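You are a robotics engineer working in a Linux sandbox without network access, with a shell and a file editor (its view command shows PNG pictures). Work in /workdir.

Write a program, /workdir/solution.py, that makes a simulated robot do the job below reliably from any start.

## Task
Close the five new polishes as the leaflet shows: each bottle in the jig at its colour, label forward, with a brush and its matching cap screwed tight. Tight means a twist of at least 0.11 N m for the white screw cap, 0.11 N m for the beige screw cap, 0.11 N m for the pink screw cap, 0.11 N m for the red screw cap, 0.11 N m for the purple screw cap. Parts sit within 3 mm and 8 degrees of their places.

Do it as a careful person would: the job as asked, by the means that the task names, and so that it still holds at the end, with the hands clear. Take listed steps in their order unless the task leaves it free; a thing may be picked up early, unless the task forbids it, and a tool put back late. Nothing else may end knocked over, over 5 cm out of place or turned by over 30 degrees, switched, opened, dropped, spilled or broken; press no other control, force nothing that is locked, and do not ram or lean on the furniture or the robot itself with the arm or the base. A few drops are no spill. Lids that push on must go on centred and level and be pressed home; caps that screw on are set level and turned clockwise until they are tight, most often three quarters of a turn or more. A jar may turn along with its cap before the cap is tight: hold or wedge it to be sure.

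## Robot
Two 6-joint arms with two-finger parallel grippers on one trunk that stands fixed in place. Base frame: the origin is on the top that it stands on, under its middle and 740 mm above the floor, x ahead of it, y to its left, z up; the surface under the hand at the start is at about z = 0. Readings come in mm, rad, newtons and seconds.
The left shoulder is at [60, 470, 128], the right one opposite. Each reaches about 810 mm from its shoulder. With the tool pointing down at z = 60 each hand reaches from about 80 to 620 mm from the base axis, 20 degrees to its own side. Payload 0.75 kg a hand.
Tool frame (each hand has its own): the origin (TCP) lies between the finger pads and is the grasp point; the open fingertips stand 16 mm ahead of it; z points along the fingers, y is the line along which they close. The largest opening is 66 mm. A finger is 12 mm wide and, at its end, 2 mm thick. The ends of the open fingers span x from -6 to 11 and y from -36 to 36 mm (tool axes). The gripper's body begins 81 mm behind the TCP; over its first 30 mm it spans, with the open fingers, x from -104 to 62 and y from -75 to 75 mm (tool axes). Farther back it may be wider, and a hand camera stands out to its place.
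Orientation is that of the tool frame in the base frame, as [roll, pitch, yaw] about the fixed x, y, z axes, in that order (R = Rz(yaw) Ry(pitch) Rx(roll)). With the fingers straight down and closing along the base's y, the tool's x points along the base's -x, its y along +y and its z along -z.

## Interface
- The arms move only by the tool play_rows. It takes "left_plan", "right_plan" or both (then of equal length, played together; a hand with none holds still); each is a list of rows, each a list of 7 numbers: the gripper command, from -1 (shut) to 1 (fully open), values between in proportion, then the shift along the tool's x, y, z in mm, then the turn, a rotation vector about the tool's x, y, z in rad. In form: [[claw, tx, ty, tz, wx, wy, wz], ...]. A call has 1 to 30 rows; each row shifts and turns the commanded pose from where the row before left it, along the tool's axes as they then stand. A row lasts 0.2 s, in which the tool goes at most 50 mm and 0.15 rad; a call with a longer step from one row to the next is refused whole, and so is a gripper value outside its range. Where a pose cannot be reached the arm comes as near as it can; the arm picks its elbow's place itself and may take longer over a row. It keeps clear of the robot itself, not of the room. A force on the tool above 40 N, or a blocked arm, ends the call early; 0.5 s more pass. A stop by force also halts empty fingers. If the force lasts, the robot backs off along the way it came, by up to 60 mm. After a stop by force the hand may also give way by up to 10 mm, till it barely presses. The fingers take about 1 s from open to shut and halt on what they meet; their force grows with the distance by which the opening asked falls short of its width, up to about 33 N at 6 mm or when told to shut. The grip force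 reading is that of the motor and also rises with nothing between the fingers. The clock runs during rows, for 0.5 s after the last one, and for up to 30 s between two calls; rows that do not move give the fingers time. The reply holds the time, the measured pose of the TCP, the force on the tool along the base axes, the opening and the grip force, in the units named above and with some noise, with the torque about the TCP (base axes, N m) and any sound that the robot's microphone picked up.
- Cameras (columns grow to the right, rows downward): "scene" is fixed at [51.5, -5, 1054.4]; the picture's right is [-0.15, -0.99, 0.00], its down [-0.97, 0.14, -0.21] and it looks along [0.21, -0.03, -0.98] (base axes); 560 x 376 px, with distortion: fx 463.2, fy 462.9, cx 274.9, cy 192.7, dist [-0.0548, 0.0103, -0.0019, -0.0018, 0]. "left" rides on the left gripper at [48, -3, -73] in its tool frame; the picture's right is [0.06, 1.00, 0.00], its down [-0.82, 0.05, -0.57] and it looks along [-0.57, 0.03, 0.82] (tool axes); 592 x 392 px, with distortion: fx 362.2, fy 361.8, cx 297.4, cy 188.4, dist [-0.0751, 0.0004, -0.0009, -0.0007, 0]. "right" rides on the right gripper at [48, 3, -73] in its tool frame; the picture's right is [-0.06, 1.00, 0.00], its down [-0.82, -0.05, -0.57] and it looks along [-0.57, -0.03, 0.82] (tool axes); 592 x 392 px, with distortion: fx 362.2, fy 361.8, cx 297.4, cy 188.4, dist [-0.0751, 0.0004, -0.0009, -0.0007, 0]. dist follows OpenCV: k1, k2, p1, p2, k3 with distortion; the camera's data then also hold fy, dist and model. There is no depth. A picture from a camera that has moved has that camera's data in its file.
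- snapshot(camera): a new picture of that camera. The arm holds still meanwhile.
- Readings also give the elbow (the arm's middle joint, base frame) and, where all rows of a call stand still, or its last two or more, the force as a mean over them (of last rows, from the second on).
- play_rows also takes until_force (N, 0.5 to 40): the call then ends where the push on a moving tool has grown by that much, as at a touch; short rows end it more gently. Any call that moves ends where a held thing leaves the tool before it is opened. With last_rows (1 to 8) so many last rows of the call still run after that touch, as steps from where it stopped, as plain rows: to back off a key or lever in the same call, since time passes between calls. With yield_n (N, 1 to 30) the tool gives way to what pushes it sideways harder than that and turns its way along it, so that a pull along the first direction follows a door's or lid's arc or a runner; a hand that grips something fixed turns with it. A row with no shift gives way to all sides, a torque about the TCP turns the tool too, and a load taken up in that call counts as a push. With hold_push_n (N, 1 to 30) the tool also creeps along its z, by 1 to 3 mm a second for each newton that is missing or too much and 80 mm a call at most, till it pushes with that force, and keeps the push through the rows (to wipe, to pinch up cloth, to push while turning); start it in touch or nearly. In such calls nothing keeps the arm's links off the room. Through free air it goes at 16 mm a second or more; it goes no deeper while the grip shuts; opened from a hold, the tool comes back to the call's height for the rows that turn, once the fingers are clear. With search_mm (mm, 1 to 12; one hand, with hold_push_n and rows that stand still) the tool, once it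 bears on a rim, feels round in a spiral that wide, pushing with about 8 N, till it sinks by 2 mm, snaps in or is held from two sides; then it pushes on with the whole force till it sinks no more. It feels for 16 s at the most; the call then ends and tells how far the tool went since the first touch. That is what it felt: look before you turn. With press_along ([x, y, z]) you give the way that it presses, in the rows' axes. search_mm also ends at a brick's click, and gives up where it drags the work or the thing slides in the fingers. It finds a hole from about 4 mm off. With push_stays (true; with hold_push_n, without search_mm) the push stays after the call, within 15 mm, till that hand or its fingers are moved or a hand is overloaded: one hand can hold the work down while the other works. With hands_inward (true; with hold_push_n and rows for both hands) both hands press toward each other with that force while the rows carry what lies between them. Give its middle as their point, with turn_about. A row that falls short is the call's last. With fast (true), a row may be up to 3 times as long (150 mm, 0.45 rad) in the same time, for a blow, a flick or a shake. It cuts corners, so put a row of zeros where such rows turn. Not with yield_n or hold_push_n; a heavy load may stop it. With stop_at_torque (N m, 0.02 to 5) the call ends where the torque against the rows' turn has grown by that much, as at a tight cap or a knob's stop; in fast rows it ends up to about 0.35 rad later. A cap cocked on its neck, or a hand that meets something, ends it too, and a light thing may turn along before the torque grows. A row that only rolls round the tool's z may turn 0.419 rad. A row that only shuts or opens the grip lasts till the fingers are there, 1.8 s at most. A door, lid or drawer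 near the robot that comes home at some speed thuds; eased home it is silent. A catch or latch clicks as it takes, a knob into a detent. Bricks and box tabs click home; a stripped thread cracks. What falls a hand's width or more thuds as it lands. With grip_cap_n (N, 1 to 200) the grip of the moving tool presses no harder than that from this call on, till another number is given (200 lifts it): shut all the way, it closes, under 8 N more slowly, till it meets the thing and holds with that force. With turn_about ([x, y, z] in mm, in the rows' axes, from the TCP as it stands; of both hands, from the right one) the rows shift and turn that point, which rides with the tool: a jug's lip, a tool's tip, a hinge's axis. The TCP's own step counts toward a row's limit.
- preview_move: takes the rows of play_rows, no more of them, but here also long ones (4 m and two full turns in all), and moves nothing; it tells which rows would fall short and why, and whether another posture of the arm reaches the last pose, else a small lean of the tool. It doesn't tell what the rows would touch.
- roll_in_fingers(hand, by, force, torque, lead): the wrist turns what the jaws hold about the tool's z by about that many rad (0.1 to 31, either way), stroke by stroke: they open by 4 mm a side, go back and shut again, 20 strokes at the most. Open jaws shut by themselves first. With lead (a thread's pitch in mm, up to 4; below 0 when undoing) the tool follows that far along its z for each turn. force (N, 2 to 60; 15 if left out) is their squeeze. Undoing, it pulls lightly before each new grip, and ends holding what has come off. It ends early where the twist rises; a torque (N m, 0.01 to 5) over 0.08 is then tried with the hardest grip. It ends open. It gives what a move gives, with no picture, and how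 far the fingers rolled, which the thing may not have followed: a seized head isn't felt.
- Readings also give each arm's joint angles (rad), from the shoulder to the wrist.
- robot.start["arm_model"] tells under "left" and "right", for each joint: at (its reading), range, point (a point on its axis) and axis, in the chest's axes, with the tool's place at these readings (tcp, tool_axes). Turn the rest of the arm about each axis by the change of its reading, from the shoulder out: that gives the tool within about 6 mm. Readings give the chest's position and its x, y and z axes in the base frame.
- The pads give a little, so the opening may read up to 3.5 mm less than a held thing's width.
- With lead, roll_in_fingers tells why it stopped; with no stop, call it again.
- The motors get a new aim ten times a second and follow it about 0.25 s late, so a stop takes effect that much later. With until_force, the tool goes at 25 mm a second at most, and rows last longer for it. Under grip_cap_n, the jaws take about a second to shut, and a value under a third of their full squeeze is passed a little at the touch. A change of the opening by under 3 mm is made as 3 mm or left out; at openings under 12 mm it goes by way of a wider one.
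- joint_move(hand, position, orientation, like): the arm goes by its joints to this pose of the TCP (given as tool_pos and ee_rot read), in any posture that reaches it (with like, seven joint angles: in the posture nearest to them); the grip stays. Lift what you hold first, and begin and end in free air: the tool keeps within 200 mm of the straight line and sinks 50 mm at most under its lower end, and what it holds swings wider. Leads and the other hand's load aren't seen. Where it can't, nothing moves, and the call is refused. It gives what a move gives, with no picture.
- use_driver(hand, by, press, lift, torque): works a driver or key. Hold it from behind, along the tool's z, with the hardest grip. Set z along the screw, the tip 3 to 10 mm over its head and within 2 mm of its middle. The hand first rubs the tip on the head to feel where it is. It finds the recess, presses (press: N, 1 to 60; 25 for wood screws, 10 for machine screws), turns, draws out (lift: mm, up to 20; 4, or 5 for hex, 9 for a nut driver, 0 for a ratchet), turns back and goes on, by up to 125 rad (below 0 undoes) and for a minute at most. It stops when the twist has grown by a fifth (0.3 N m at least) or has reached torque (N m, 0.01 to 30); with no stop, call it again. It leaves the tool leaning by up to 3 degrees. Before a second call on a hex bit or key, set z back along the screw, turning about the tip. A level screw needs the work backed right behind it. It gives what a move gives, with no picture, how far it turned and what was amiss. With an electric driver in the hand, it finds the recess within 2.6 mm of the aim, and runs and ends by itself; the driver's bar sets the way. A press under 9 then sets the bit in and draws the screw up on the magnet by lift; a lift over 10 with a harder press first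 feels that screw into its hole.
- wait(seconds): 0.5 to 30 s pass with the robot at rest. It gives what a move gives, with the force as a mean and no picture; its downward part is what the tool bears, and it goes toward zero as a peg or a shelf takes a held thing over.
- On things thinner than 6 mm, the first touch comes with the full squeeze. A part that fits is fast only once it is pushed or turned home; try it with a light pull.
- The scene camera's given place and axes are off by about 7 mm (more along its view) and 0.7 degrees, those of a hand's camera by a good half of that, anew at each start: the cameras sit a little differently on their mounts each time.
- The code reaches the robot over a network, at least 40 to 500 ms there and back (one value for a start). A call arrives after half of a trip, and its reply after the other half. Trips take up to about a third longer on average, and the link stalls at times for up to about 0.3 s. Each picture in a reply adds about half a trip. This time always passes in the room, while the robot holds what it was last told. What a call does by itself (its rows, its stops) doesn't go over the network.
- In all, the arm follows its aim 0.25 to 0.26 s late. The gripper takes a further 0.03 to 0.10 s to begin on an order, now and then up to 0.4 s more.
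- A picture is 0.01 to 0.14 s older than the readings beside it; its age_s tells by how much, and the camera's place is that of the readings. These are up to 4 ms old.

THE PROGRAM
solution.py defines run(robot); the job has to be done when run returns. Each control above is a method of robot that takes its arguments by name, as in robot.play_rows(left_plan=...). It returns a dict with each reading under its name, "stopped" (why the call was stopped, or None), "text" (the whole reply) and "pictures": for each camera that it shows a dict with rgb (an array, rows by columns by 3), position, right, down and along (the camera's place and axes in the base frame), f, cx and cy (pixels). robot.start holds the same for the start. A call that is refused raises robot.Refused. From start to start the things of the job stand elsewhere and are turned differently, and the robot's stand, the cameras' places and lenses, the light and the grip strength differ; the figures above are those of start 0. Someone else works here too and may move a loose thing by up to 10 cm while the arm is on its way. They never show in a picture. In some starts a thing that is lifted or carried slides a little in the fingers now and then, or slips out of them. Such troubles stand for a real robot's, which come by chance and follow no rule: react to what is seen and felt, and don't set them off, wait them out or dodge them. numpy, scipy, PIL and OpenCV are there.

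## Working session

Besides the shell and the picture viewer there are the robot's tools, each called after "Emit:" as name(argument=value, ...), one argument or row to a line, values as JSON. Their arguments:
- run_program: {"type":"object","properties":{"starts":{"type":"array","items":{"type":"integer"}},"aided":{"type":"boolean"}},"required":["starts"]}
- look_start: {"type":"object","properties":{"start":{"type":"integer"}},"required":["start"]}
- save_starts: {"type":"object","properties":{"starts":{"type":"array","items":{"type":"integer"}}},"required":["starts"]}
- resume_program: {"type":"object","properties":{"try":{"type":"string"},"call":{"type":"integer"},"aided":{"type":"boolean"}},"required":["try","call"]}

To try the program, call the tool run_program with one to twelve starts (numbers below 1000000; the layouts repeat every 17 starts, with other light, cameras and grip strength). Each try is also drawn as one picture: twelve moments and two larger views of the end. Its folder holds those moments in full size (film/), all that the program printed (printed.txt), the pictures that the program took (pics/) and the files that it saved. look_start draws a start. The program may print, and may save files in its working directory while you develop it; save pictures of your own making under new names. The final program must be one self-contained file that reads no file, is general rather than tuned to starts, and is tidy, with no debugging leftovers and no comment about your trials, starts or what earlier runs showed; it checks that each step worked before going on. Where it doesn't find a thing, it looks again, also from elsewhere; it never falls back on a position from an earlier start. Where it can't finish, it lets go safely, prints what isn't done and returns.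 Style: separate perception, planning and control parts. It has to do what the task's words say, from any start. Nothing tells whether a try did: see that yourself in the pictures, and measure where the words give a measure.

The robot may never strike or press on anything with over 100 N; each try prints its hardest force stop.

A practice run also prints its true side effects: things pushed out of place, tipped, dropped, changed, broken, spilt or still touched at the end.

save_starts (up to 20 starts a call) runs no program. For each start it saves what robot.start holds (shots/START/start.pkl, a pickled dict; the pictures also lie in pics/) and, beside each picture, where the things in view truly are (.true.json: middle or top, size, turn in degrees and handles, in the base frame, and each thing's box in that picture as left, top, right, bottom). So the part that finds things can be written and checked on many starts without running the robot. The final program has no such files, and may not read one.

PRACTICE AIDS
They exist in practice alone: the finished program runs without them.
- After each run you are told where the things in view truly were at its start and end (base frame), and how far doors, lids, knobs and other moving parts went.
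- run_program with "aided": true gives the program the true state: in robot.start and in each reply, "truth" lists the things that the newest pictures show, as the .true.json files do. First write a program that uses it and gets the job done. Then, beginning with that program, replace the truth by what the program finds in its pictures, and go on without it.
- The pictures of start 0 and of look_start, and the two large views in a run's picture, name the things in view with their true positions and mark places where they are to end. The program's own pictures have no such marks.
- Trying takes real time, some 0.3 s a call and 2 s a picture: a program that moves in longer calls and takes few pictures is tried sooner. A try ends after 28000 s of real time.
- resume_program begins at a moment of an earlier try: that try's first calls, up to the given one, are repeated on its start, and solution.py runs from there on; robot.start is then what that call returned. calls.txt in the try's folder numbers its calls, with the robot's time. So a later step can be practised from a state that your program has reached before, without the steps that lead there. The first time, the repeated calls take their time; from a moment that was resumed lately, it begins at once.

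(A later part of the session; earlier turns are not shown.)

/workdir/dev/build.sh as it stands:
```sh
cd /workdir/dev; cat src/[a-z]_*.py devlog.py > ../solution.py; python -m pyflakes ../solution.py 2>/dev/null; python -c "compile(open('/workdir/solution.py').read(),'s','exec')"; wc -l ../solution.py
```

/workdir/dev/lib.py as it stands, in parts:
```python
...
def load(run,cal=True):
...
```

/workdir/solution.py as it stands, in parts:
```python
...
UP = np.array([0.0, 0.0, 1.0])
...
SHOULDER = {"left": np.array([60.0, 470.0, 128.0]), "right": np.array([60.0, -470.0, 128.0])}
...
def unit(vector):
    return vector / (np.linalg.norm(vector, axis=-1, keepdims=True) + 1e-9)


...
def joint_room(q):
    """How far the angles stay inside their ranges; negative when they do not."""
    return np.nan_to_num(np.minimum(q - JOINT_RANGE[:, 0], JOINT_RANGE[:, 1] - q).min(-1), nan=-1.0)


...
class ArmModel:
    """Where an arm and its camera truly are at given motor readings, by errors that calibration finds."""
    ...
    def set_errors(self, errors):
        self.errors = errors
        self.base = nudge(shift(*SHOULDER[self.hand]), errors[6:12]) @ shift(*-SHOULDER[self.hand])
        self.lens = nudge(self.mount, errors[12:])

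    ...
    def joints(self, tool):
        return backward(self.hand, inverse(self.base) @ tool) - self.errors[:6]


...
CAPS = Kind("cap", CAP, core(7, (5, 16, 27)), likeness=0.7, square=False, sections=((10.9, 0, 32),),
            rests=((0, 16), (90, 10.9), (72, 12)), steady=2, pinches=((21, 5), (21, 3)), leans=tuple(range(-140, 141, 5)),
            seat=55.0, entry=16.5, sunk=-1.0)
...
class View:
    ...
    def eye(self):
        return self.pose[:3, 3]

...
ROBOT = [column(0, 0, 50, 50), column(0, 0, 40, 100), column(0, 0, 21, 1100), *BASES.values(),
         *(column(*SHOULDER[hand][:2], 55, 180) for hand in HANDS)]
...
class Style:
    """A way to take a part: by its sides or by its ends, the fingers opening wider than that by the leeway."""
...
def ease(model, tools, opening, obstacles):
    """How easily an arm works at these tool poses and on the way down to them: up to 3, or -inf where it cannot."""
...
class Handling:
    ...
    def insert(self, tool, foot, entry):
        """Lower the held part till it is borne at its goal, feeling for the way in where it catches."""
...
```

```bash
cd /workdir/dev; cat src/d_things.py
```

```text
# ======================================================================================================================
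# Perception: finding the things
# ======================================================================================================================

def blobs(view, mask, z, least, most):
    """Middles, at the height z, of the mask's patches whose area in square mm lies within the bounds."""
    mask = cv2.medianBlur(mask.astype(np.uint8) & view.free, 3)
    _, _, stats, middles = cv2.connectedComponentsWithStats(cv2.morphologyEx(mask, cv2.MORPH_CLOSE, np.ones((5, 5))))
    points = view.on_level(np.nan_to_num(middles), z)[1:]
    area = stats[1:, cv2.CC_STAT_AREA] / view.scale(points) ** 2
    return points[(area > least) & (area < most)]


def colour_scores(views, points, poses, colour, unseen=0.0):
    """For each pose, the share of these points that show in this colour (one for all, or one for each)."""
    placed, few = apply(poses, points), 0.2 * len(points)
    agree = sum(view.has_colour(placed, colour).sum(1) for view in views)
    return (agree + few * unseen) / (sum(view.shows(placed).sum(1) for view in views) + few)


def row_poses(points, places):
    """Level poses that put two neighbours in a row of places on two of the points."""
    pitch = np.linalg.norm(places[1] - places[0])
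    return [shift(*(a + b)[:2] / 2) @ turn(Z, bearing(b - a)) @ shift(*-(p + q)[:2] / 2)
            for a, b in itertools.permutations(points, 2) if abs(np.linalg.norm(b - a) / pitch - 1) < 0.15
            for p, q in zip(places, places[1:])]


def on_table(slide, spin):
    """The prior for a thing that is known to lie flat at its height."""
    return trust([slide, slide, 0.3, 0.1, 0.1, spin])


def find_jig(view, near=None):
    """The jig in one picture, by its row of coloured dots, trusting the camera's place only roughly."""
    guesses = row_poses(blobs(view, view.mask(*TINTED), DOTS[0, Z], 30, 300), DOTS) + ([] if near is None else [near])
    if not guesses:
        return None
    dots, colours = np.vstack([circle(3, 0, 4) + dot for dot in DOTS[1:]]), np.repeat(TINTED, 4)
    scores = edge_scores([view], JIG[::2], np.array(guesses), 7) + colour_scores([view], dots, np.array(guesses), colours)
    fits = [fit_outline([view], JIG, guesses[i], trust([12, 12, 12, 3, 3, 4]), (7, 5, 3, 2, 1.3, 1))
            for i in np.argsort(-scores)[:3]]
    fits = [fit for fit in fits if fit.quality > 0.6 and fit.shown > 0.35
            and colour_scores([view], dots, fit.pose[None], colours)[0] > 0.4]
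    return max(fits, key=lambda fit: fit.quality * (fit.shown + 1), default=None)


def calibrate(sightings, jig):
    """Set the arms' errors so that all sightings (view, jig in the camera's frame, information) agree; return the jig."""
    models = list({view.model: None for view, _, _ in sightings})
    size = len(ArmModel.SPREAD)
    jitter = np.diag([0.35, 0.35, 0.45, 0.002, 0.002, 0.002]) ** 2
    roots = np.array([np.linalg.cholesky(np.linalg.inv(np.linalg.inv(information + 1e-6 * np.eye(6)) + jitter)).T
                      for _, _, information in sightings])
    q, seen = np.array([view.q for view, _, _ in sightings]), np.array([local for _, local, _ in sightings])

    def level(x):
        return shift(*x[-3:-1]) @ turn(Z, x[-1] / 100)

    def misfits(x):
        cameras = np.zeros_like(seen)
        for i, model in enumerate(models):
            model.set_errors(x[i * size:(i + 1) * size] * ArmModel.SPREAD)
            own = np.array([view.model is model for view, _, _ in sightings])
            cameras[own] = model.camera(q[own])
        return np.einsum("nij,nj->ni", roots, gap(cameras @ seen, level(x)))

    def residuals(x):
        misfit = misfits(x)
        softened = misfit / (1 + (misfit ** 2).sum(1, keepdims=True) / 25) ** 0.35
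        return np.r_[softened.ravel(), x[:-3]]

    start = np.r_[np.concatenate([model.errors / ArmModel.SPREAD for model in models]), jig[:2, 3], 100 * bearing(jig[:3, X])]
    solution = least_squares(residuals, start, max_nfev=30).x
    return level(solution), np.linalg.norm(misfits(solution), axis=1)


def find_leaflet(views):
    """The leaflet, by its cream sheet and its frames; it may stand anywhere ahead and face the robot more or less."""
    sheet = apply(SHEET, np.column_stack(grid(np.linspace(-195, 195, 14), np.linspace(-145, 40, 8), [0])))
    around = np.column_stack(grid(np.linspace(-240, 240, 13), [-15], [0]))
    around = np.vstack([around, apply(SHEET, np.column_stack(grid([-225, 225], np.linspace(-140, 0, 4), [0])))])
    best = shift(450) @ turn(Z, -np.pi / 2)
    for reach, angle, count in ((np.array([180, 300]), 0.7, 15), (np.array([30, 45]), 0.1, 9), (np.array([9, 12]), 0.03, 7)):
        x, y, yaw = grid(*(np.linspace(-r, r, count) for r in (*reach, angle)))
        poses = shift(x, y) @ best @ turn(Z, yaw)
        placed = apply(poses, np.vstack([sheet, around]))
        cream = sum(view.shows(placed) * (view.has_colour(placed, WHITE) - 0.5) for view in views)
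        scores = cream @ np.r_[np.ones(len(sheet)), np.full(len(around), -2.0)]
        best = poses[np.argmax(scores)]
    poses = fit_outline(views, LEAFLET, best, on_table(10, 3), (7, 4, 2)).pose @ shift(np.arange(-90, 91, 4))
    fit = fit_outline(views, LEAFLET, poses[np.argmax(edge_scores(views, LEAFLET, poses, 7))], on_table(10, 3), (4, 2))
    return fit.pose if colour_scores(views, sheet, fit.pose[None], WHITE)[0] > 0.4 else None


def find_rack(views):
    """The black rack, by the row of bright brush heads on it."""
    guesses, heads = [], HOLES + [0, 0, 47]
    for view in views:
        spots = cv2.morphologyEx(np.log(view.rgb[..., 1] + 0.02), cv2.MORPH_TOPHAT, np.ones((35, 35))) > 0.55
        guesses += row_poses(blobs(view, spots & ~view.mask(*TINTED), heads[0, Z], 50, 300), heads)
    if not guesses:
        return None
    views = sorted(views, key=lambda view: -view.shows(np.array(guesses)[:, :3, 3]).mean())[:8]
    scores = edge_scores(views, RACK[::2], np.array(guesses), 7, unseen=1.0)
    fits = [fit_outline(views, RACK, guesses[i], on_table(6, 3), (5, 3, 1.5)) for i in np.argsort(-scores)[:3]]
    best = max(fits, key=lambda fit: fit.quality)
    return best.pose if best.quality > 0.4 else None


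@dataclass(eq=False)
class Part:
    """A bottle, brush or cap, and what is known of it."""
    kind: Kind
    colour: int
    pose: np.ndarray = None                     # None while it has not been found
    last: np.ndarray = None                     # where it was last seen, while it is missing
    sunk: float = -1.0                          # up to this height it is hidden in what holds it
    oriented: bool = False                      # whether its label's side, or its mouth's end, is known
    views: list = field(default_factory=list)   # views of it where it is now
    looks: int = 0                              # how many of these were taken from close by
    pocket: int = None                          # where it has been set in
    turned: float = 0.0                         # how far it has been screwed on
    tight: bool = False

    def __str__(self):
        return "brush" if self.kind is BRUSHES else f"{COLOURS[self.colour]} {self.kind.name}"

    @property
    def nested(self):
        return self.sunk > 0 or self.pocket is not None

    @property
    def middle(self):
        """The middle of as much of it as shows."""
        return apply(self.pose, [0, 0, self.mid_height])[0]

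    @property
    def mid_height(self):
        return (max(self.sunk, 0) + self.kind.height) / 2

    @property
    def core(self):
        return apply(self.pose, self.kind.core.mean(0))[0]

    @property
    def outline(self):
        return self.kind.outline[self.kind.outline[:, Z] > self.sunk]


def silhouette(view, part, pose):
    return cv2.convexHull(view.project(apply(pose, part.outline[::3, POINT])).astype(np.int32))


def cover(view, part, pose):
    """The part's silhouette in pixels that show, the share of them in its colour, and that share just around it."""
    hull, pace = silhouette(view, part, pose), int(np.clip(2 * view.scale(pose[:3, 3]), 2, 10))
    inside, near, far = (np.zeros(view.free.shape, np.uint8) for _ in range(3))
    for mask, width in ((inside, 1), (near, 2 * pace), (far, 5 * pace)):
        cv2.polylines(cv2.fillConvexPoly(mask, hull, 1), [hull], True, 1, width)
    inside, ring, match = (inside & view.free) > 0, (far & ~near & view.free) > 0, view.mask(part.colour)
    return inside.sum(), (match & inside).sum() / (inside.sum() + 1), (match & ring).sum() / (ring.sum() + 1)


def evenness(view, points):
    """From 0 to 1, how nearly these points show in one shade."""
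    shades = view.sample(view.lab, view.project(points)) * View.LAB_UNIT
    return np.clip(2 - np.linalg.norm(shades.std(0)) / 2.5, 0, 1)


def likeness(views, part, fit):
    """How much the pictures look like the part at the fitted pose: near 1 for the part itself, under 0.5 for none."""
    if part.kind is BRUSHES and part.pocket is not None:    # an empty neck has much the same outline, but no plain top
        top = apply(fit.pose, BRUSH_TOP)
        return (fit.quality + 0.15) * np.mean([evenness(view, top) for view in views if view.shows(top).all()] or [0])
    if part.kind is BRUSHES:
        aside = [view for view in views if part.sunk < 0 and unit(view.eye - fit.pose[:3, 3]) @ fit.pose[:3, Z] < 0.975]
        dark, pale = (float(np.squeeze(colour_scores(aside, points, fit.pose[None], colour, unseen=1.0)))
                      for points, colour in ((BRUSHES.core, BLACK), (STEM, PALE)))
        return (fit.quality + 0.15) * min(1.0, dark / 0.5) * min(1.0, pale / 0.85, fit.shown / 0.4)
    area, fill, spill = np.array([cover(view, part, fit.pose) for view in views]).T
    fill, spill = (area @ share / (area.sum() + 1) for share in (fill, spill))
    return (fit.quality + 0.3 * fill - spill * (part.sunk < 0)) * min(1.0, fill / 0.25, fit.shown / 0.4)


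def best_views(views, point, count):
    """The sharpest few views that show the neighbourhood of a point."""
    around = point + circle(14, 0, 8)
    worth = [view.shows(around).mean() ** 3 * view.scale(point) for view in views]
    return [views[i] for i in np.argsort(worth)[::-1][:count] if worth[i] > 0.1]


def fit_about(views, part, pose, height, prior, spreads):
    """Fit a part, the prior applying to the point at this height on its axis."""
    centred = part.outline - np.r_[0, 0, height, np.zeros(10)]
    fit = fit_outline(views, centred, pose @ shift(z=height), prior, spreads)
    fit.pose = fit.pose @ shift(z=-height)
    return fit


def is_upright(pose):
    return abs(pose[Z, Z]) > 0.95


def refit(views, part, pose, slide=3.0, rise=1.5, tilt=0.2):
    """A part's pose near the given one, and its likeness; slide, rise and tilt (degrees) tell how far off that may be."""
    prior = trust([slide, slide, rise, tilt, tilt, 8]) + (0 if part.kind.square else trust([np.inf] * 5 + [0.2], pose[:3, :3]))
    fit = fit_about(views, part, pose, part.mid_height, prior, (3, 2, 1.3, 1))
    return fit.pose, likeness(views, part, fit)


def best_first(pairs):
    return sorted(pairs, key=lambda pair: -pair[1])


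def colouring(views, part, poses):
    """For each pose, from 0 to 1, how well the colours there suit the part."""
    scores = colour_scores(views, part.kind.core, poses, part.colour)
    return scores * colour_scores(views, STEM, poses, PALE) ** 2 if part.kind is BRUSHES else scores


def rough_scores(views, part, poses):
    """A quick measure of how much the pictures look like the part at each pose."""
    return edge_scores(views, part.outline[::3], poses, 3, unseen=0.3) + 0.3 * colouring(views, part, poses)


def wander(views, part, pose, spread, count=250):
    """The most likely pose about a guess, found by random steps of this spread (angles in degrees) that narrow."""
    random, centre = np.random.default_rng(0), shift(*part.kind.core.mean(0))
    best = (pose @ centre)[None]
    for scale in 0.65 ** np.arange(6):
        steps = scale * np.r_[spread[:3], np.radians(spread[3:])] * random.normal(size=(count, 6))
        trials = np.concatenate([best, nudge(best[random.integers(len(best), size=count)], steps)])
        best = trials[np.argsort(-rough_scores(views, part, trials @ inverse(centre)))[:10]]
    return best[0] @ inverse(centre)


def rest_poses(kind, rest, level, eye, points, yaws):
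    """Poses of a part that rests in this way on a level, its core on the ray from the eye through one of the points."""
    (tilt, height), (index, yaw) = rest, grid(range(len(points)), yaws)
    poses = shift(z=level + height) @ turn(Z, yaw) @ turn(Y, np.radians(tilt)) @ inverse(kind.middle)
    cores, rays = apply(poses, kind.core.mean(0))[:, 0], points[index] - eye
    return shift(*(eye + rays * (cores[:, Z:] - eye[Z]) / rays[:, Z:] - cores).T) @ poses


def fit_resting(views, part, point, levels):
    """The best few poses, with their likeness, of a part that rests on one of the levels near where the first view shows the point."""
    kind, guesses = part.kind, []
    around = point + min(kind.width / 2, 9) * np.column_stack(grid(np.linspace(-1, 1, 7), np.linspace(-1, 1, 7), [0]))
    for rest, level in itertools.product(kind.rests, levels):
        span = 2 * np.pi if rest[0] else np.pi / 2 if kind.square else 0.1
        yaws = np.arange(0, span, np.pi / (36 if kind is BRUSHES else 12))
        poses = rest_poses(kind, rest, level, views[0].eye, around, yaws)
        poses = poses[np.argsort(-colouring(views, part, poses))[:max(49, len(poses) // 4)]]
        scores = rough_scores(views, part, poses)
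        guesses.append((poses[np.argmax(scores)], scores.max()))
    return best_first(refit(views, part, pose) for pose, _ in best_first(guesses)[:4])


def fit_leaning(views, part, guess):
    """The pose and likeness of a part that may lean on something; one that nearly stands is taken to stand."""
    pose, like = refit(views, part, wander(views, part, guess, [4, 4, 7, 25, 25, 25]), rise=3, tilt=6)
    if abs(pose[Z, Z]) < 0.985:
        return pose, like
    upright = nudge(pose @ part.kind.middle, np.r_[0, 0, 0, np.cross(pose[:3, Z], UP) * np.sign(pose[Z, Z])])
    return refit(views, part, upright @ inverse(part.kind.middle))


def fit_loose(views, part, levels):
    """The pose and likeness of a loose part that is known only roughly, by two views or more."""
    fits = fit_resting(views, part, part.core, levels)
    if len(views) > 1 and fits[0][1] < part.kind.likeness + 0.15:
        pose, like = best_first(fit_leaning(views, part, guess) for guess, _ in fits)[0]
        if like > fits[0][1] + 0.1:
            return pose, like
    return fits[0]


def colour_spots(views, part):
    """Places where the part's colour shows as it would on the part."""
    points = np.vstack([bristle_spots(view, part) if part.kind is BRUSHES
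                        else blobs(view, view.mask(part.colour), 20.0, 170, 2600) for view in views])
    spots = []
    for point in points:
        if all(np.linalg.norm(point - spot) > 14 for spot in spots):
            near = points[np.linalg.norm(points - point, axis=1) < 14]
            spots.append(point if part.kind is BRUSHES else np.median(near, 0))
    return spots


def bristle_spots(view, brush):
    """The dark spots from which something like a brush extends, the most likely first."""
    rows, columns = np.nonzero(view.mask(BLACK)[::3, ::3])
    if not len(rows):
        return np.zeros((0, 3))
    points = view.on_level(3 * np.c_[columns, rows], 6.0)
    points = points[np.unique(np.round(points / 4), axis=0, return_index=True)[1]]
    worth = np.zeros(len(points))
    for rest in BRUSHES.rests:
        poses = rest_poses(BRUSHES, rest, BOARD_TOP / 2, view.eye, points, np.arange(0, 6.28 if rest[0] else 0.1, np.pi / 18))
        scores = edge_scores([view], brush.outline[::9], poses, 5, unseen=0.5) * colouring([view], brush, poses)
        worth = np.maximum(worth, scores.reshape(len(points), -1).max(1))
    return points[np.argsort(-worth)[:np.count_nonzero(worth > 0.03)]]


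def fit_held(view, part, hold):
    """The pose in the tool frame of a part that was held like this, and whether it has slid."""
    height = part.kind.pinches[0][0]
    prior = trust([1.0, 0.5, 1.0, 0.3, 0.7, 0.3], view.tool[:3, :3])
    pinch = hold @ shift(z=height)
    x, z, pitch = grid(np.arange(-6, 6.1, 1.0), np.arange(-6, 10.1, 1.0), np.radians(np.arange(-30, 30.1, 2.5)))
    slid = view.tool @ shift(x + pinch[X, 3], pinch[Y, 3], z + pinch[Z, 3]) @ turn(Y, pitch) @ make_pose(hold[:3, :3], [0, 0, 0])
    slid = slid @ shift(z=-height)
    scores = edge_scores([view], part.outline[::4], slid, 3)
    kept, *others = (fit_about([view], part, guess, height, prior, (4, 3, 2, 1.3))
                     for guess in [view.tool @ hold, *slid[np.argsort(-scores)[:3]]])
    best = max(others, key=lambda fit: fit.quality)
    say('     alt',round(kept.quality,2),round(best.quality,2),(gap(inverse(view.tool)@best.pose@shift(z=height),pinch)*[1,1,1,57,57,57])[[0,2,4]])
    fit = best if best.quality > kept.quality + 0.2 else kept
    return inverse(view.tool) @ fit.pose, fit is best


def unhidden(eye, points, obstacles):
    """Whether no obstacle lies between the eye and any of the points."""
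    rays = points[:, None] + unit(eye - points)[:, None] * np.arange(4, 110, 4)[:, None]
    return all(distance(rays, obstacle).min() > 0 for obstacle in obstacles)


def sharpness(eye, face):
    """Pixels for each mm, about, of a flat face (a pose with z pointing out of it) where it is most foreshortened."""
    way = eye - face[:3, 3]
    return 362 * (way @ face[:3, Z]) / (way ** 2).sum(-1)


def label_evidence(view, face):
    """Above zero where a bottle's face shows a bright label with a dark line of text, below zero where it is blank."""
    def detail(image):
        return cv2.GaussianBlur(image, (0, 0), 1.2) - cv2.GaussianBlur(image, (0, 0), 5)

    x, y = np.meshgrid(np.arange(-15, 15.1, 0.5), np.arange(16, -18.1, -0.5))
    label = sum(shade * ((np.abs(x) < half_x) & (np.abs(y - row) < half_y)) for shade, half_x, half_y, row in LABEL_PRINT)
    label = detail(cv2.GaussianBlur(label.astype(np.float32), (0, 0), 1))
    pixels = view.project(apply(face, np.c_[x.ravel(), y.ravel(), 0 * x.ravel()])).reshape(*x.shape, 2)
    seen = detail(np.log(view.sample(view.rgb, pixels)[..., 0] + 0.02))
    match = sum(cv2.matchTemplate(seen[top - 6:bottom + 6, left - 4:right + 4], label[top:bottom, left:right],
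                                  cv2.TM_CCOEFF_NORMED) for top, bottom, left, right in ((12, 55, 6, 55), (22, 43, 12, 49)))
    return (match.max() / 2 - 0.57) / 0.1


def mouth_evidence(view, face):
    """Above zero where a cap's end shows a dark hole, below zero where it is closed."""
    def light(*radii):
        points = apply(face, np.vstack([circle(radius, 0) for radius in radii]))
        return np.median(np.log(view.sample(view.rgb, view.project(points)).sum(1) + 0.03))

    return (light(8.3, 9) - light(1.5, 3, 4.5) - 0.22) / 0.1


def telling_faces(part):
    """The poses that a part might have for all that its outline tells, each with the face that would then be marked."""
    if part.kind is BOTTLES:
        return [(pose, pose @ LABEL) for pose in part.pose @ turn(Z, np.arange(4) * np.pi / 2)]
    return [(pose, pose @ turn(X, np.pi)) for pose in (part.pose, part.pose @ shift(z=CAPS.height) @ turn(Y, np.pi))]


def legibility(part, eye, face, obstacles):
    """From 0 to 1, how well the mark on a face can be made out from there."""
    least = 0.4 if part.kind is BOTTLES else 0.25
    share = np.clip((sharpness(eye, face) - least) / 0.3, 0, 1)
    return share if share > 0 and unhidden(eye, apply(face, rectangle(7, 6, 0)), obstacles) else 0.0


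def face_evidence(part, views, obstacles):
    """For each telling face, what the views say for (+) or against (-) its bearing the label or the mouth."""
    read = label_evidence if part.kind is BOTTLES else mouth_evidence
    evidence = []
    for _, face in telling_faces(part):
        weights = [(view, legibility(part, view.eye, face, obstacles)) for view in views
                   if view.shows(apply(face, rectangle(12, 11, 0, 5))).all()]
        evidence.append(sum(weight * np.clip(read(view, face), -1.6, 1.6) for view, weight in weights if weight))
    return np.clip(evidence, -2, 3)
```

```bash
cd /workdir/dev; cat > t79.py <<'E'
import pickle,re,numpy as np,collections
P=pickle.load(open('/workdir/runs/026_start28/probe.pkl','rb'))
print(len(P))
print(P[0][3][0][:700]); print(P[0][3][2][:700])
c=collections.Counter()
for e,l,t,res in P:
    for k,r in enumerate(res):
        c[(e,l,k,re.sub(r'[-\d.]+','#',r)[:90])]+=1
for k,v in sorted(c.items()): print(v,k)
E
python t79.py
```

```text
184
right hand would fall short: row 1, 2, 3, 4, 5, 6, 7, 8, 9, 10, 11, 12, 13, 14, 15, 16, 17, 18, 19, 20, 21 (row 1: the arm would meet the robot's body; short by 12.0 mm and 0.14 rad; no clear posture reaches the last pose from here)
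right hand would fall short: row 10, 11, 12, 13, 14, 15, 16, 17, 18, 19, 20, 21 (row 10: the arm would meet the robot's body; short by 6.0 mm and 0.0 rad; no clear posture reaches the last pose from here)
1 (False, 4.0, 0, 'joint')
69 (False, 4.0, 0, 'right hand would fall short: row #, #, #, #, #, #, #, #, #, #, #, #, #, #, #, #, #, #, #, ')
9 (False, 4.0, 1, 'every row is in reach')
4 (False, 4.0, 1, "right hand would fall short: row # (row #: the arm would meet the robot's body; short by #")
3 (False, 4.0, 1, "right hand would fall short: row #, # (row #: the arm would meet the robot's body; short b")
2 (False, 4.0, 1, "right hand would fall short: row #, #, # (row #: the arm would meet the robot's body; shor")
2 (False, 4.0, 1, "right hand would fall short: row #, #, #, # (row #: the arm would meet the robot's body; s")
1 (False, 4.0, 1, "right hand would fall short: row #, #, #, #, # (row #: the arm would meet the robot's body")
1 (False, 4.0, 1, "right hand would fall short: row #, #, #, #, #, # (row #: the arm would meet the robot's b")
3 (False, 4.0, 1, "right hand would fall short: row #, #, #, #, #, #, # (row #: the arm would meet the robot'")
1 (False, 4.0, 1, 'right hand would fall short: row #, #, #, #, #, #, #, # (row #: the arm would meet the rob')
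4 (False, 4.0, 1, 'right hand would fall short: row #, #, #, #, #, #, #, #, # (row #: the arm would meet the ')
2 (False, 4.0, 1, 'right hand would fall short: row #, #, #, #, #, #, #, #, #, # (row #: the arm would meet t')
1 (False, 4.0, 1, 'right hand would fall short: row #, #, #, #, #, #, #, #, #, #, #, # (row #: the arm would ')
1 (False, 4.0, 1, 'right hand would fall short: row #, #, #, #, #, #, #, #, #, #, #, #, # (row #: the arm wou')
3 (False, 4.0, 1, 'right hand would fall short: row #, #, #, #, #, #, #, #, #, #, #, #, #, #, # (row #: the a')
1 (False, 4.0, 1, 'right hand would fall short: row #, #, #, #, #, #, #, #, #, #, #, #, #, #, #, # (row #: th')
2 (False, 4.0, 1, 'right hand would fall short: row #, #, #, #, #, #, #, #, #, #, #, #, #, #, #, #, #, # (row')
2 (False, 4.0, 1, 'right hand would fall short: row #, #, #, #, #, #, #, #, #, #, #, #, #, #, #, #, #, #, # (')
28 (False, 4.0, 1, 'right hand would fall short: row #, #, #, #, #, #, #, #, #, #, #, #, #, #, #, #, #, #, #, ')
11 (False, 4.0, 2, 'every row is in reach')
1 (False, 4.0, 2, 'joint')
6 (False, 4.0, 2, "right hand would fall short: row # (row #: the arm would meet the robot's body; short by #")
2 (False, 4.0, 2, "right hand would fall short: row #, # (row #: the arm would meet the robot's body; short b")
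2 (False, 4.0, 2, "right hand would fall short: row #, #, # (row #: the arm would meet the robot's body; shor")
2 (False, 4.0, 2, "right hand would fall short: row #, #, #, # (row #: the arm would meet the robot's body; s")
5 (False, 4.0, 2, "right hand would fall short: row #, #, #, #, # (row #: the arm would meet the robot's body")
4 (False, 4.0, 2, "right hand would fall short: row #, #, #, #, #, # (row #: the arm would meet the robot's b")
1 (False, 4.0, 2, "right hand would fall short: row #, #, #, #, #, #, # (row #: the arm would meet the robot'")
6 (False, 4.0, 2, 'right hand would fall short: row #, #, #, #, #, #, #, # (row #: the arm would meet the rob')
4 (False, 4.0, 2, 'right hand would fall short: row #, #, #, #, #, #, #, #, # (row #: the arm would meet the ')
5 (False, 4.0, 2, 'right hand would fall short: row #, #, #, #, #, #, #, #, #, # (row #: the arm would meet t')
4 (False, 4.0, 2, 'right hand would fall short: row #, #, #, #, #, #, #, #, #, #, # (row #: the arm would mee')
3 (False, 4.0, 2, 'right hand would fall short: row #, #, #, #, #, #, #, #, #, #, #, # (row #: the arm would ')
5 (False, 4.0, 2, 'right hand would fall short: row #, #, #, #, #, #, #, #, #, #, #, #, # (row #: the arm wou')
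2 (False, 4.0, 2, 'right hand would fall short: row #, #, #, #, #, #, #, #, #, #, #, #, #, # (row #: the arm ')
3 (False, 4.0, 2, 'right hand would fall short: row #, #, #, #, #, #, #, #, #, #, #, #, #, #, # (row #: the a')
2 (False, 4.0, 2, 'right hand would fall short: row #, #, #, #, #, #, #, #, #, #, #, #, #, #, #, # (row #: th')
1 (False, 4.0, 2, 'right hand would fall short: row #, #, #, #, #, #, #, #, #, #, #, #, #, #, #, #, # (row #:')
1 (False, 4.0, 2, 'right hand would fall short: row #, #, #, #, #, #, #, #, #, #, #, #, #, #, #, #, #, # (row')
70 (False, 9.0, 0, 'right hand would fall short: row #, #, #, #, #, #, #, #, #, #, #, #, #, #, #, #, #, #, #, ')
2 (False, 9.0, 1, 'every row is in reach')
4 (False, 9.0, 1, "right hand would fall short: row # (row #: the arm would meet the robot's body; short by #")
3 (False, 9.0, 1, "right hand would fall short: row #, # (row #: the arm would meet the robot's body; short b")
1 (False, 9.0, 1, "right hand would fall short: row #, #, # (row #: the arm would meet the robot's body; shor")
1 (False, 9.0, 1, "right hand would fall short: row #, #, #, # (row #: the arm would meet the robot's body; s")
2 (False, 9.0, 1, "right hand would fall short: row #, #, #, #, # (row #: the arm would meet the robot's body")
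1 (False, 9.0, 1, "right hand would fall short: row #, #, #, #, #, # (row #: the arm would meet the robot's b")
3 (False, 9.0, 1, "right hand would fall short: row #, #, #, #, #, #, # (row #: the arm would meet the robot'")
1 (False, 9.0, 1, 'right hand would fall short: row #, #, #, #, #, #, #, # (row #: the arm would meet the rob')
1 (False, 9.0, 1, 'right hand would fall short: row #, #, #, #, #, #, #, #, # (row #: the arm would meet the ')
1 (False, 9.0, 1, 'right hand would fall short: row #, #, #, #, #, #, #, #, #, # (row #: the arm would meet t')
2 (False, 9.0, 1, 'right hand would fall short: row #, #, #, #, #, #, #, #, #, #, # (row #: the arm would mee')
3 (False, 9.0, 1, 'right hand would fall short: row #, #, #, #, #, #, #, #, #, #, #, # (row #: the arm would ')
1 (False, 9.0, 1, 'right hand would fall short: row #, #, #, #, #, #, #, #, #, #, #, #, # (row #: the arm wou')
2 (False, 9.0, 1, 'right hand would fall short: row #, #, #, #, #, #, #, #, #, #, #, #, #, #, # (row #: the a')
1 (False, 9.0, 1, 'right hand would fall short: row #, #, #, #, #, #, #, #, #, #, #, #, #, #, #, # (row #: th')
1 (False, 9.0, 1, 'right hand would fall short: row #, #, #, #, #, #, #, #, #, #, #, #, #, #, #, #, #, # (row')
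2 (False, 9.0, 1, 'right hand would fall short: row #, #, #, #, #, #, #, #, #, #, #, #, #, #, #, #, #, #, # (')
38 (False, 9.0, 1, 'right hand would fall short: row #, #, #, #, #, #, #, #, #, #, #, #, #, #, #, #, #, #, #, ')
2 (False, 9.0, 2, 'every row is in reach')
6 (False, 9.0, 2, "right hand would fall short: row # (row #: the arm would meet the robot's body; short by #")
2 (False, 9.0, 2, "right hand would fall short: row #, # (row #: the arm would meet the robot's body; short b")
4 (False, 9.0, 2, "right hand would fall short: row #, #, #, # (row #: the arm would meet the robot's body; s")
5 (False, 9.0, 2, "right hand would fall short: row #, #, #, #, # (row #: the arm would meet the robot's body")
3 (False, 9.0, 2, "right hand would fall short: row #, #, #, #, #, # (row #: the arm would meet the robot's b")
3 (False, 9.0, 2, "right hand would fall short: row #, #, #, #, #, #, # (row #: the arm would meet the robot'")
4 (False, 9.0, 2, 'right hand would fall short: row #, #, #, #, #, #, #, # (row #: the arm would meet the rob')
4 (False, 9.0, 2, 'right hand would fall short: row #, #, #, #, #, #, #, #, # (row #: the arm would meet the ')
2 (False, 9.0, 2, 'right hand would fall short: row #, #, #, #, #, #, #, #, #, # (row #: the arm would meet t')
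1 (False, 9.0, 2, 'right hand would fall short: row #, #, #, #, #, #, #, #, #, #, # (row #: the arm would mee')
7 (False, 9.0, 2, 'right hand would fall short: row #, #, #, #, #, #, #, #, #, #, #, # (row #: the arm would ')
8 (False, 9.0, 2, 'right hand would fall short: row #, #, #, #, #, #, #, #, #, #, #, #, # (row #: the arm wou')
7 (False, 9.0, 2, 'right hand would fall short: row #, #, #, #, #, #, #, #, #, #, #, #, #, # (row #: the arm ')
3 (False, 9.0, 2, 'right hand would fall short: row #, #, #, #, #, #, #, #, #, #, #, #, #, #, # (row #: the a')
5 (False, 9.0, 2, 'right hand would fall short: row #, #, #, #, #, #, #, #, #, #, #, #, #, #, #, # (row #: th')
3 (False, 9.0, 2, 'right hand would fall short: row #, #, #, #, #, #, #, #, #, #, #, #, #, #, #, #, # (row #:')
1 (False, 9.0, 2, 'right hand would fall short: row #, #, #, #, #, #, #, #, #, #, #, #, #, #, #, #, #, # (row')
1 (True, 4.0, 0, 'right hand would fall short: row #, #, #, #, #, #, #, #, #, #, #, #, #, #, #, #, #, #, # (')
21 (True, 4.0, 0, 'right hand would fall short: row #, #, #, #, #, #, #, #, #, #, #, #, #, #, #, #, #, #, #, ')
4 (True, 4.0, 1, 'every row is in reach')
1 (True, 4.0, 1, "right hand would fall short: row #, # (row #: the arm would meet the robot's body; short b")
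1 (True, 4.0, 1, "right hand would fall short: row #, #, # (row #: the arm would meet the robot's body; shor")
1 (True, 4.0, 1, 'right hand would fall short: row #, #, #, #, #, #, #, #, #, #, # (row #: the arm would mee')
1 (True, 4.0, 1, 'right hand would fall short: row #, #, #, #, #, #, #, #, #, #, #, # (row #: the arm would ')
14 (True, 4.0, 1, 'right hand would fall short: row #, #, #, #, #, #, #, #, #, #, #, #, #, #, #, #, #, #, #, ')
4 (True, 4.0, 2, 'every row is in reach')
2 (True, 4.0, 2, "right hand would fall short: row #, # (row #: the arm would meet the robot's body; short b")
2 (True, 4.0, 2, "right hand would fall short: row #, #, #, #, # (row #: the arm would meet the robot's body")
1 (True, 4.0, 2, "right hand would fall short: row #, #, #, #, #, #, # (row #: the arm would meet the robot'")
1 (True, 4.0, 2, 'right hand would fall short: row #, #, #, #, #, #, #, # (row #: the arm would meet the rob')
2 (True, 4.0, 2, 'right hand would fall short: row #, #, #, #, #, #, #, #, #, # (row #: the arm would meet t')
10 (True, 4.0, 2, 'right hand would fall short: row #, #, #, #, #, #, #, #, #, #, #, #, #, #, #, #, #, #, #, ')
22 (True, 9.0, 0, 'right hand would fall short: row #, #, #, #, #, #, #, #, #, #, #, #, #, #, #, #, #, #, #, ')
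4 (True, 9.0, 1, 'every row is in reach')
1 (True, 9.0, 1, "right hand would fall short: row #, # (row #: the arm would meet the robot's body; short b")
1 (True, 9.0, 1, "right hand would fall short: row #, #, # (row #: the arm would meet the robot's body; shor")
2 (True, 9.0, 1, 'right hand would fall short: row #, #, #, #, #, #, #, #, #, #, #, # (row #: the arm would ')
14 (True, 9.0, 1, 'right hand would fall short: row #, #, #, #, #, #, #, #, #, #, #, #, #, #, #, #, #, #, #, ')
4 (True, 9.0, 2, 'every row is in reach')
2 (True, 9.0, 2, "right hand would fall short: row #, # (row #: the arm would meet the robot's body; short b")
2 (True, 9.0, 2, "right hand would fall short: row #, #, #, #, # (row #: the arm would meet the robot's body")
2 (True, 9.0, 2, 'right hand would fall short: row #, #, #, #, #, #, #, # (row #: the arm would meet the rob')
2 (True, 9.0, 2, 'right hand would fall short: row #, #, #, #, #, #, #, #, #, # (row #: the arm would meet t')
10 (True, 9.0, 2, 'right hand would fall short: row #, #, #, #, #, #, #, #, #, #, #, #, #, #, #, #, #, #, #, ')
```

```bash
cd /workdir/dev; sh build.sh; cat > t79.py <<'E'
import pickle,re,numpy as np,sys
sys.path.insert(0,'/workdir'); sys.path.insert(0,'/workdir/dev')
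from solution import *
np.set_printoptions(precision=2,suppress=True,linewidth=200)
P=pickle.load(open('/workdir/runs/026_start28/probe.pkl','rb'))
M=ArmModel('right',np.eye(4)); M.set_errors(np.array([0.0020672257477612923, 0.0035558643539989787, -0.002973159153033034, 0.001970111375070164, -0.008436455292715335, 0.007365974185466383, -6.6831771353376475, -1.485314211765639, -0.4028344809091669, -0.002510500060277968, -0.0001243622596150389, 1.435159332415627e-05, -4.886637490274124, 1.8668138896064908, 9.652709667635758, -0.004243296714395111, -0.0016170769239433906, -0.00017283293494235077]))
for e,l,t,res in P:
    ok=['every' in r for r in res]
    if any(ok):
        radial=unit((t[:3,3]-SHOULDER['right'])*[1,1,0]); tang=np.cross(UP,radial)
        B=np.array([radial,tang,UP])
        st=Style(CAPS,e,l)
        print(e,l,ok,'z',B@t[:3,Z],'x',B@t[:3,X],'y',B@t[:3,Y],'r',np.linalg.norm((t[:3,3]-SHOULDER['right'])[:2]).round(),'h',t[2,3].round(),'room',joint_room(M.joints(t)).round(2), 'ease',ease(M,t[None],st.opening,ROBOT))
E
python t79.py; grep -n "pink cap\|MOVE\|SETBACK" ../runs/025_start28/out.txt | tail -40 | cut -c1-200
```

```text
2182 ../solution.py
False 9.0 [False, True, True] z [-0.56 -0.45 -0.69] x [-0.34 -0.64  0.69] y [-0.75  0.62  0.21] r 133.0 h 19.0 room 0.57 ease [-0.14]
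False 9.0 [False, True, True] z [-0.53 -0.4  -0.75] x [-0.38 -0.68  0.63] y [-0.76  0.62  0.21] r 131.0 h 18.0 room 0.54 ease [-0.83]
True 9.0 [False, True, True] z [-0.41  0.29 -0.87] x [-0.7   0.51  0.5 ] y [ 0.58  0.81 -0.  ] r 133.0 h 18.0 room 0.47 ease [0.59]
True 9.0 [False, True, True] z [-0.41  0.29 -0.87] x [-0.71  0.5   0.5 ] y [ 0.58  0.81 -0.  ] r 134.0 h 20.0 room 0.47 ease [0.78]
True 9.0 [False, True, True] z [-0.52  0.37 -0.77] x [-0.62  0.44  0.64] y [ 0.58  0.81 -0.  ] r 134.0 h 17.0 room 0.55 ease [0.41]
True 9.0 [False, True, True] z [-0.53  0.37 -0.77] x [-0.63  0.44  0.64] y [ 0.58  0.82 -0.  ] r 135.0 h 18.0 room 0.55 ease [0.66]
False 4.0 [False, True, True] z [-0.48 -0.36 -0.8 ] x [ 0.39  0.73 -0.56] y [ 0.78 -0.58 -0.21] r 129.0 h 23.0 room 0.44 ease [-0.9]
False 4.0 [False, False, True] z [-0.37 -0.44 -0.82] x [-0.52 -0.63  0.57] y [-0.77  0.64  0.  ] r 131.0 h 21.0 room 0.45 ease [-inf]
False 4.0 [False, True, True] z [-0.56 -0.45 -0.69] x [-0.34 -0.64  0.69] y [-0.75  0.62  0.21] r 133.0 h 19.0 room 0.57 ease [0.47]
False 4.0 [False, False, True] z [-0.41 -0.5  -0.77] x [-0.49 -0.59  0.64] y [-0.77  0.63  0.  ] r 130.0 h 18.0 room 0.48 ease [-0.16]
False 4.0 [False, True, True] z [-0.41 -0.49 -0.77] x [-0.49 -0.59  0.64] y [-0.77  0.64  0.  ] r 131.0 h 20.0 room 0.49 ease [0.38]
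False 4.0 [False, True, True] z [-0.46 -0.54 -0.71] x [-0.46 -0.54  0.71] y [-0.77  0.64  0.  ] r 132.0 h 19.0 room 0.52 ease [0.7]
False 4.0 [False, True, True] z [-0.48 -0.36 -0.8 ] x [ 0.4   0.73 -0.56] y [ 0.78 -0.59 -0.21] r 130.0 h 24.0 room 0.44 ease [-0.3]
False 4.0 [False, True, True] z [-0.58 -0.52 -0.63] x [ 0.27  0.6  -0.75] y [ 0.77 -0.61 -0.21] r 131.0 h 23.0 room 0.31 ease [0.41]
False 4.0 [False, True, True] z [-0.48 -0.6  -0.64] x [ 0.4   0.5  -0.77] y [ 0.78 -0.62 -0.  ] r 128.0 h 22.0 room 0.08 ease [-0.48]
False 4.0 [False, True, True] z [-0.56 -0.45 -0.69] x [-0.33 -0.64  0.69] y [-0.76  0.62  0.21] r 132.0 h 17.0 room 0.57 ease [-0.24]
False 4.0 [False, True, True] z [-0.52 -0.41 -0.75] x [ 0.36  0.69 -0.63] y [ 0.78 -0.59 -0.21] r 130.0 h 24.0 room 0.39 ease [0.46]
True 4.0 [False, True, True] z [-0.41  0.29 -0.87] x [-0.71  0.5   0.5 ] y [ 0.58  0.81 -0.  ] r 134.0 h 20.0 room 0.47 ease [1.07]
True 4.0 [False, True, True] z [-0.53  0.37 -0.77] x [-0.63  0.44  0.64] y [ 0.58  0.82 -0.  ] r 135.0 h 18.0 room 0.55 ease [0.95]
True 4.0 [False, True, True] z [-0.41  0.29 -0.87] x [-0.7   0.51  0.5 ] y [ 0.58  0.81 -0.  ] r 133.0 h 18.0 room 0.47 ease [0.88]
True 4.0 [False, True, True] z [-0.52  0.37 -0.77] x [-0.62  0.44  0.64] y [ 0.58  0.81 -0.  ] r 134.0 h 17.0 room 0.55 ease [0.7]
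60:[81] MOVE purple bottle 4 right  -30.0 30.0 30.0 True 2.6 [269.01 154.63  34.02]
96:[120] MOVE red bottle 3 left  20.0 20.0 20.0 True 2.8 [320.61 233.62  34.52]
124:[155] MOVE pink bottle 2 left  -0.0 0.0 0.0 True 2.9 [268.42 278.48  34.48]
153:[189] MOVE beige bottle 1 left  -0.0 0.0 0.0 True 3.0 [318.01 154.95  34.04]
180:[228] MOVE white bottle 0 left  -0.0 0.0 0.0 True 3.0 [267.87 217.31  34.34]
214:[265] MOVE brush 0 right  -10.0 10.0 10.0 True 2.5 [ 348.75 -276.18   58.01]
254:[307] MOVE brush 1 right  -0.0 0.0 0.0 True 2.8 [ 348.98 -313.53   57.92]
286:[348]   follow pink cap 0 True 90.0 [-0.13 -0.18 -0.33] [-0.06 -0.08  0.33  0.03 -0.   -1.99] 1.11
287:[348]   evidence pink cap [0. 3.] True
295:[350] MOVE brush 2 right  -0.0 0.0 0.0 True 2.9 [ 349.64 -387.6    58.06]
335:[395] MOVE brush 3 right  -0.0 0.0 0.0 True 2.9 [ 348.15 -350.86   58.27]
372:[439] MOVE brush 4 right  -0.0 0.0 0.0 True 2.8 [ 346.12 -240.63   57.71]
397:[475] MOVE white cap 0 right  65.0 65.0 25.0 True 2.0 [ 279.59 -385.08   20.13]
445:[546] MOVE beige cap 1 right  -60.0 60.0 30.0 True 2.3 [ 156.41 -176.59   11.36]
488:[623]   follow pink cap 0 True 90.0 [ 0.12 -0.56  0.78] [-0.06 -0.21 -0.28 -0.   -0.    0.36] 1.14
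489:[623]   evidence pink cap [3. 0.] True
490:[625]   follow pink cap 1 True 90.0 [-0.04 -0.05 -0.42] [-0.27 -0.02 -0.33 -0.    0.    0.25] 1.12
491:[625]   evidence pink cap [ 3.   -0.44] True
492:[625] MOVE pink cap 2 right ENDS 0.0 90.0 30.0 False 0.8 [ 158.93 -389.7    11.76]
493:[627] SETBACK the right arm was stopped: out of reach
494:[629] MOVE pink cap 2 right NARROW 45.0 135.0 45.0 False 0.4 [ 158.93 -389.7    11.76]
495:[631] SETBACK the right arm was stopped: out of reach
496:[633] MOVE pink cap 2 right  -50.0 130.0 41.0 False 0.1 [ 158.93 -389.7    11.76]
497:[635] SETBACK the right arm was stopped: out of reach
498:[637] MOVE pink cap 2 right ENDS 0.0 90.0 40.0 False 0.0 [ 158.93 -389.7    11.76]
499:[639] SETBACK the right arm was stopped: out of reach
500:[641] MOVE red cap 3 right  -45.0 45.0 44.0 True 2.5 [ 258.28 -247.62   17.92]
505:[645] SETBACK something was moved near the red cap
506:[651]   follow pink cap 2 False 90.0 [ 0.01 -0.07  0.18] [-0.15  0.09  0.11 -0.01 -0.   -0.21] 1.04
510:[651] MOVE red cap 3 right  45.0 45.0 45.0 True 2.5 [ 257.49 -251.67   19.47]
554:[718] MOVE purple cap 4 right  -45.0 45.0 45.0 True 2.5 [ 302.04 -301.75   19.41]
592:[784] MOVE pink cap 2 right  55.0 125.0 37.0 False -0.2 [ 158.93 -389.77   11.95]
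593:[786] SETBACK the right arm was stopped: out of reach
594:[788] MOVE pink cap 2 right ENDS -0.0 90.0 34.0 False -0.2 [ 158.93 -389.77   11.95]
595:[790] SETBACK the right arm was stopped: out of reach
596:[792] MOVE pink cap 2 right  -40.0 140.0 51.0 False -0.5 [ 158.93 -389.77   11.95]
597:[795] SETBACK the right arm was stopped: out of reach
598:[797] MOVE pink cap 2 right NARROW 75.0 105.0 28.0 False -0.6 [ 158.93 -389.77   11.95]
599:[800] SETBACK the right arm was stopped: out of reach
602:[803] RESULT pink cap
```

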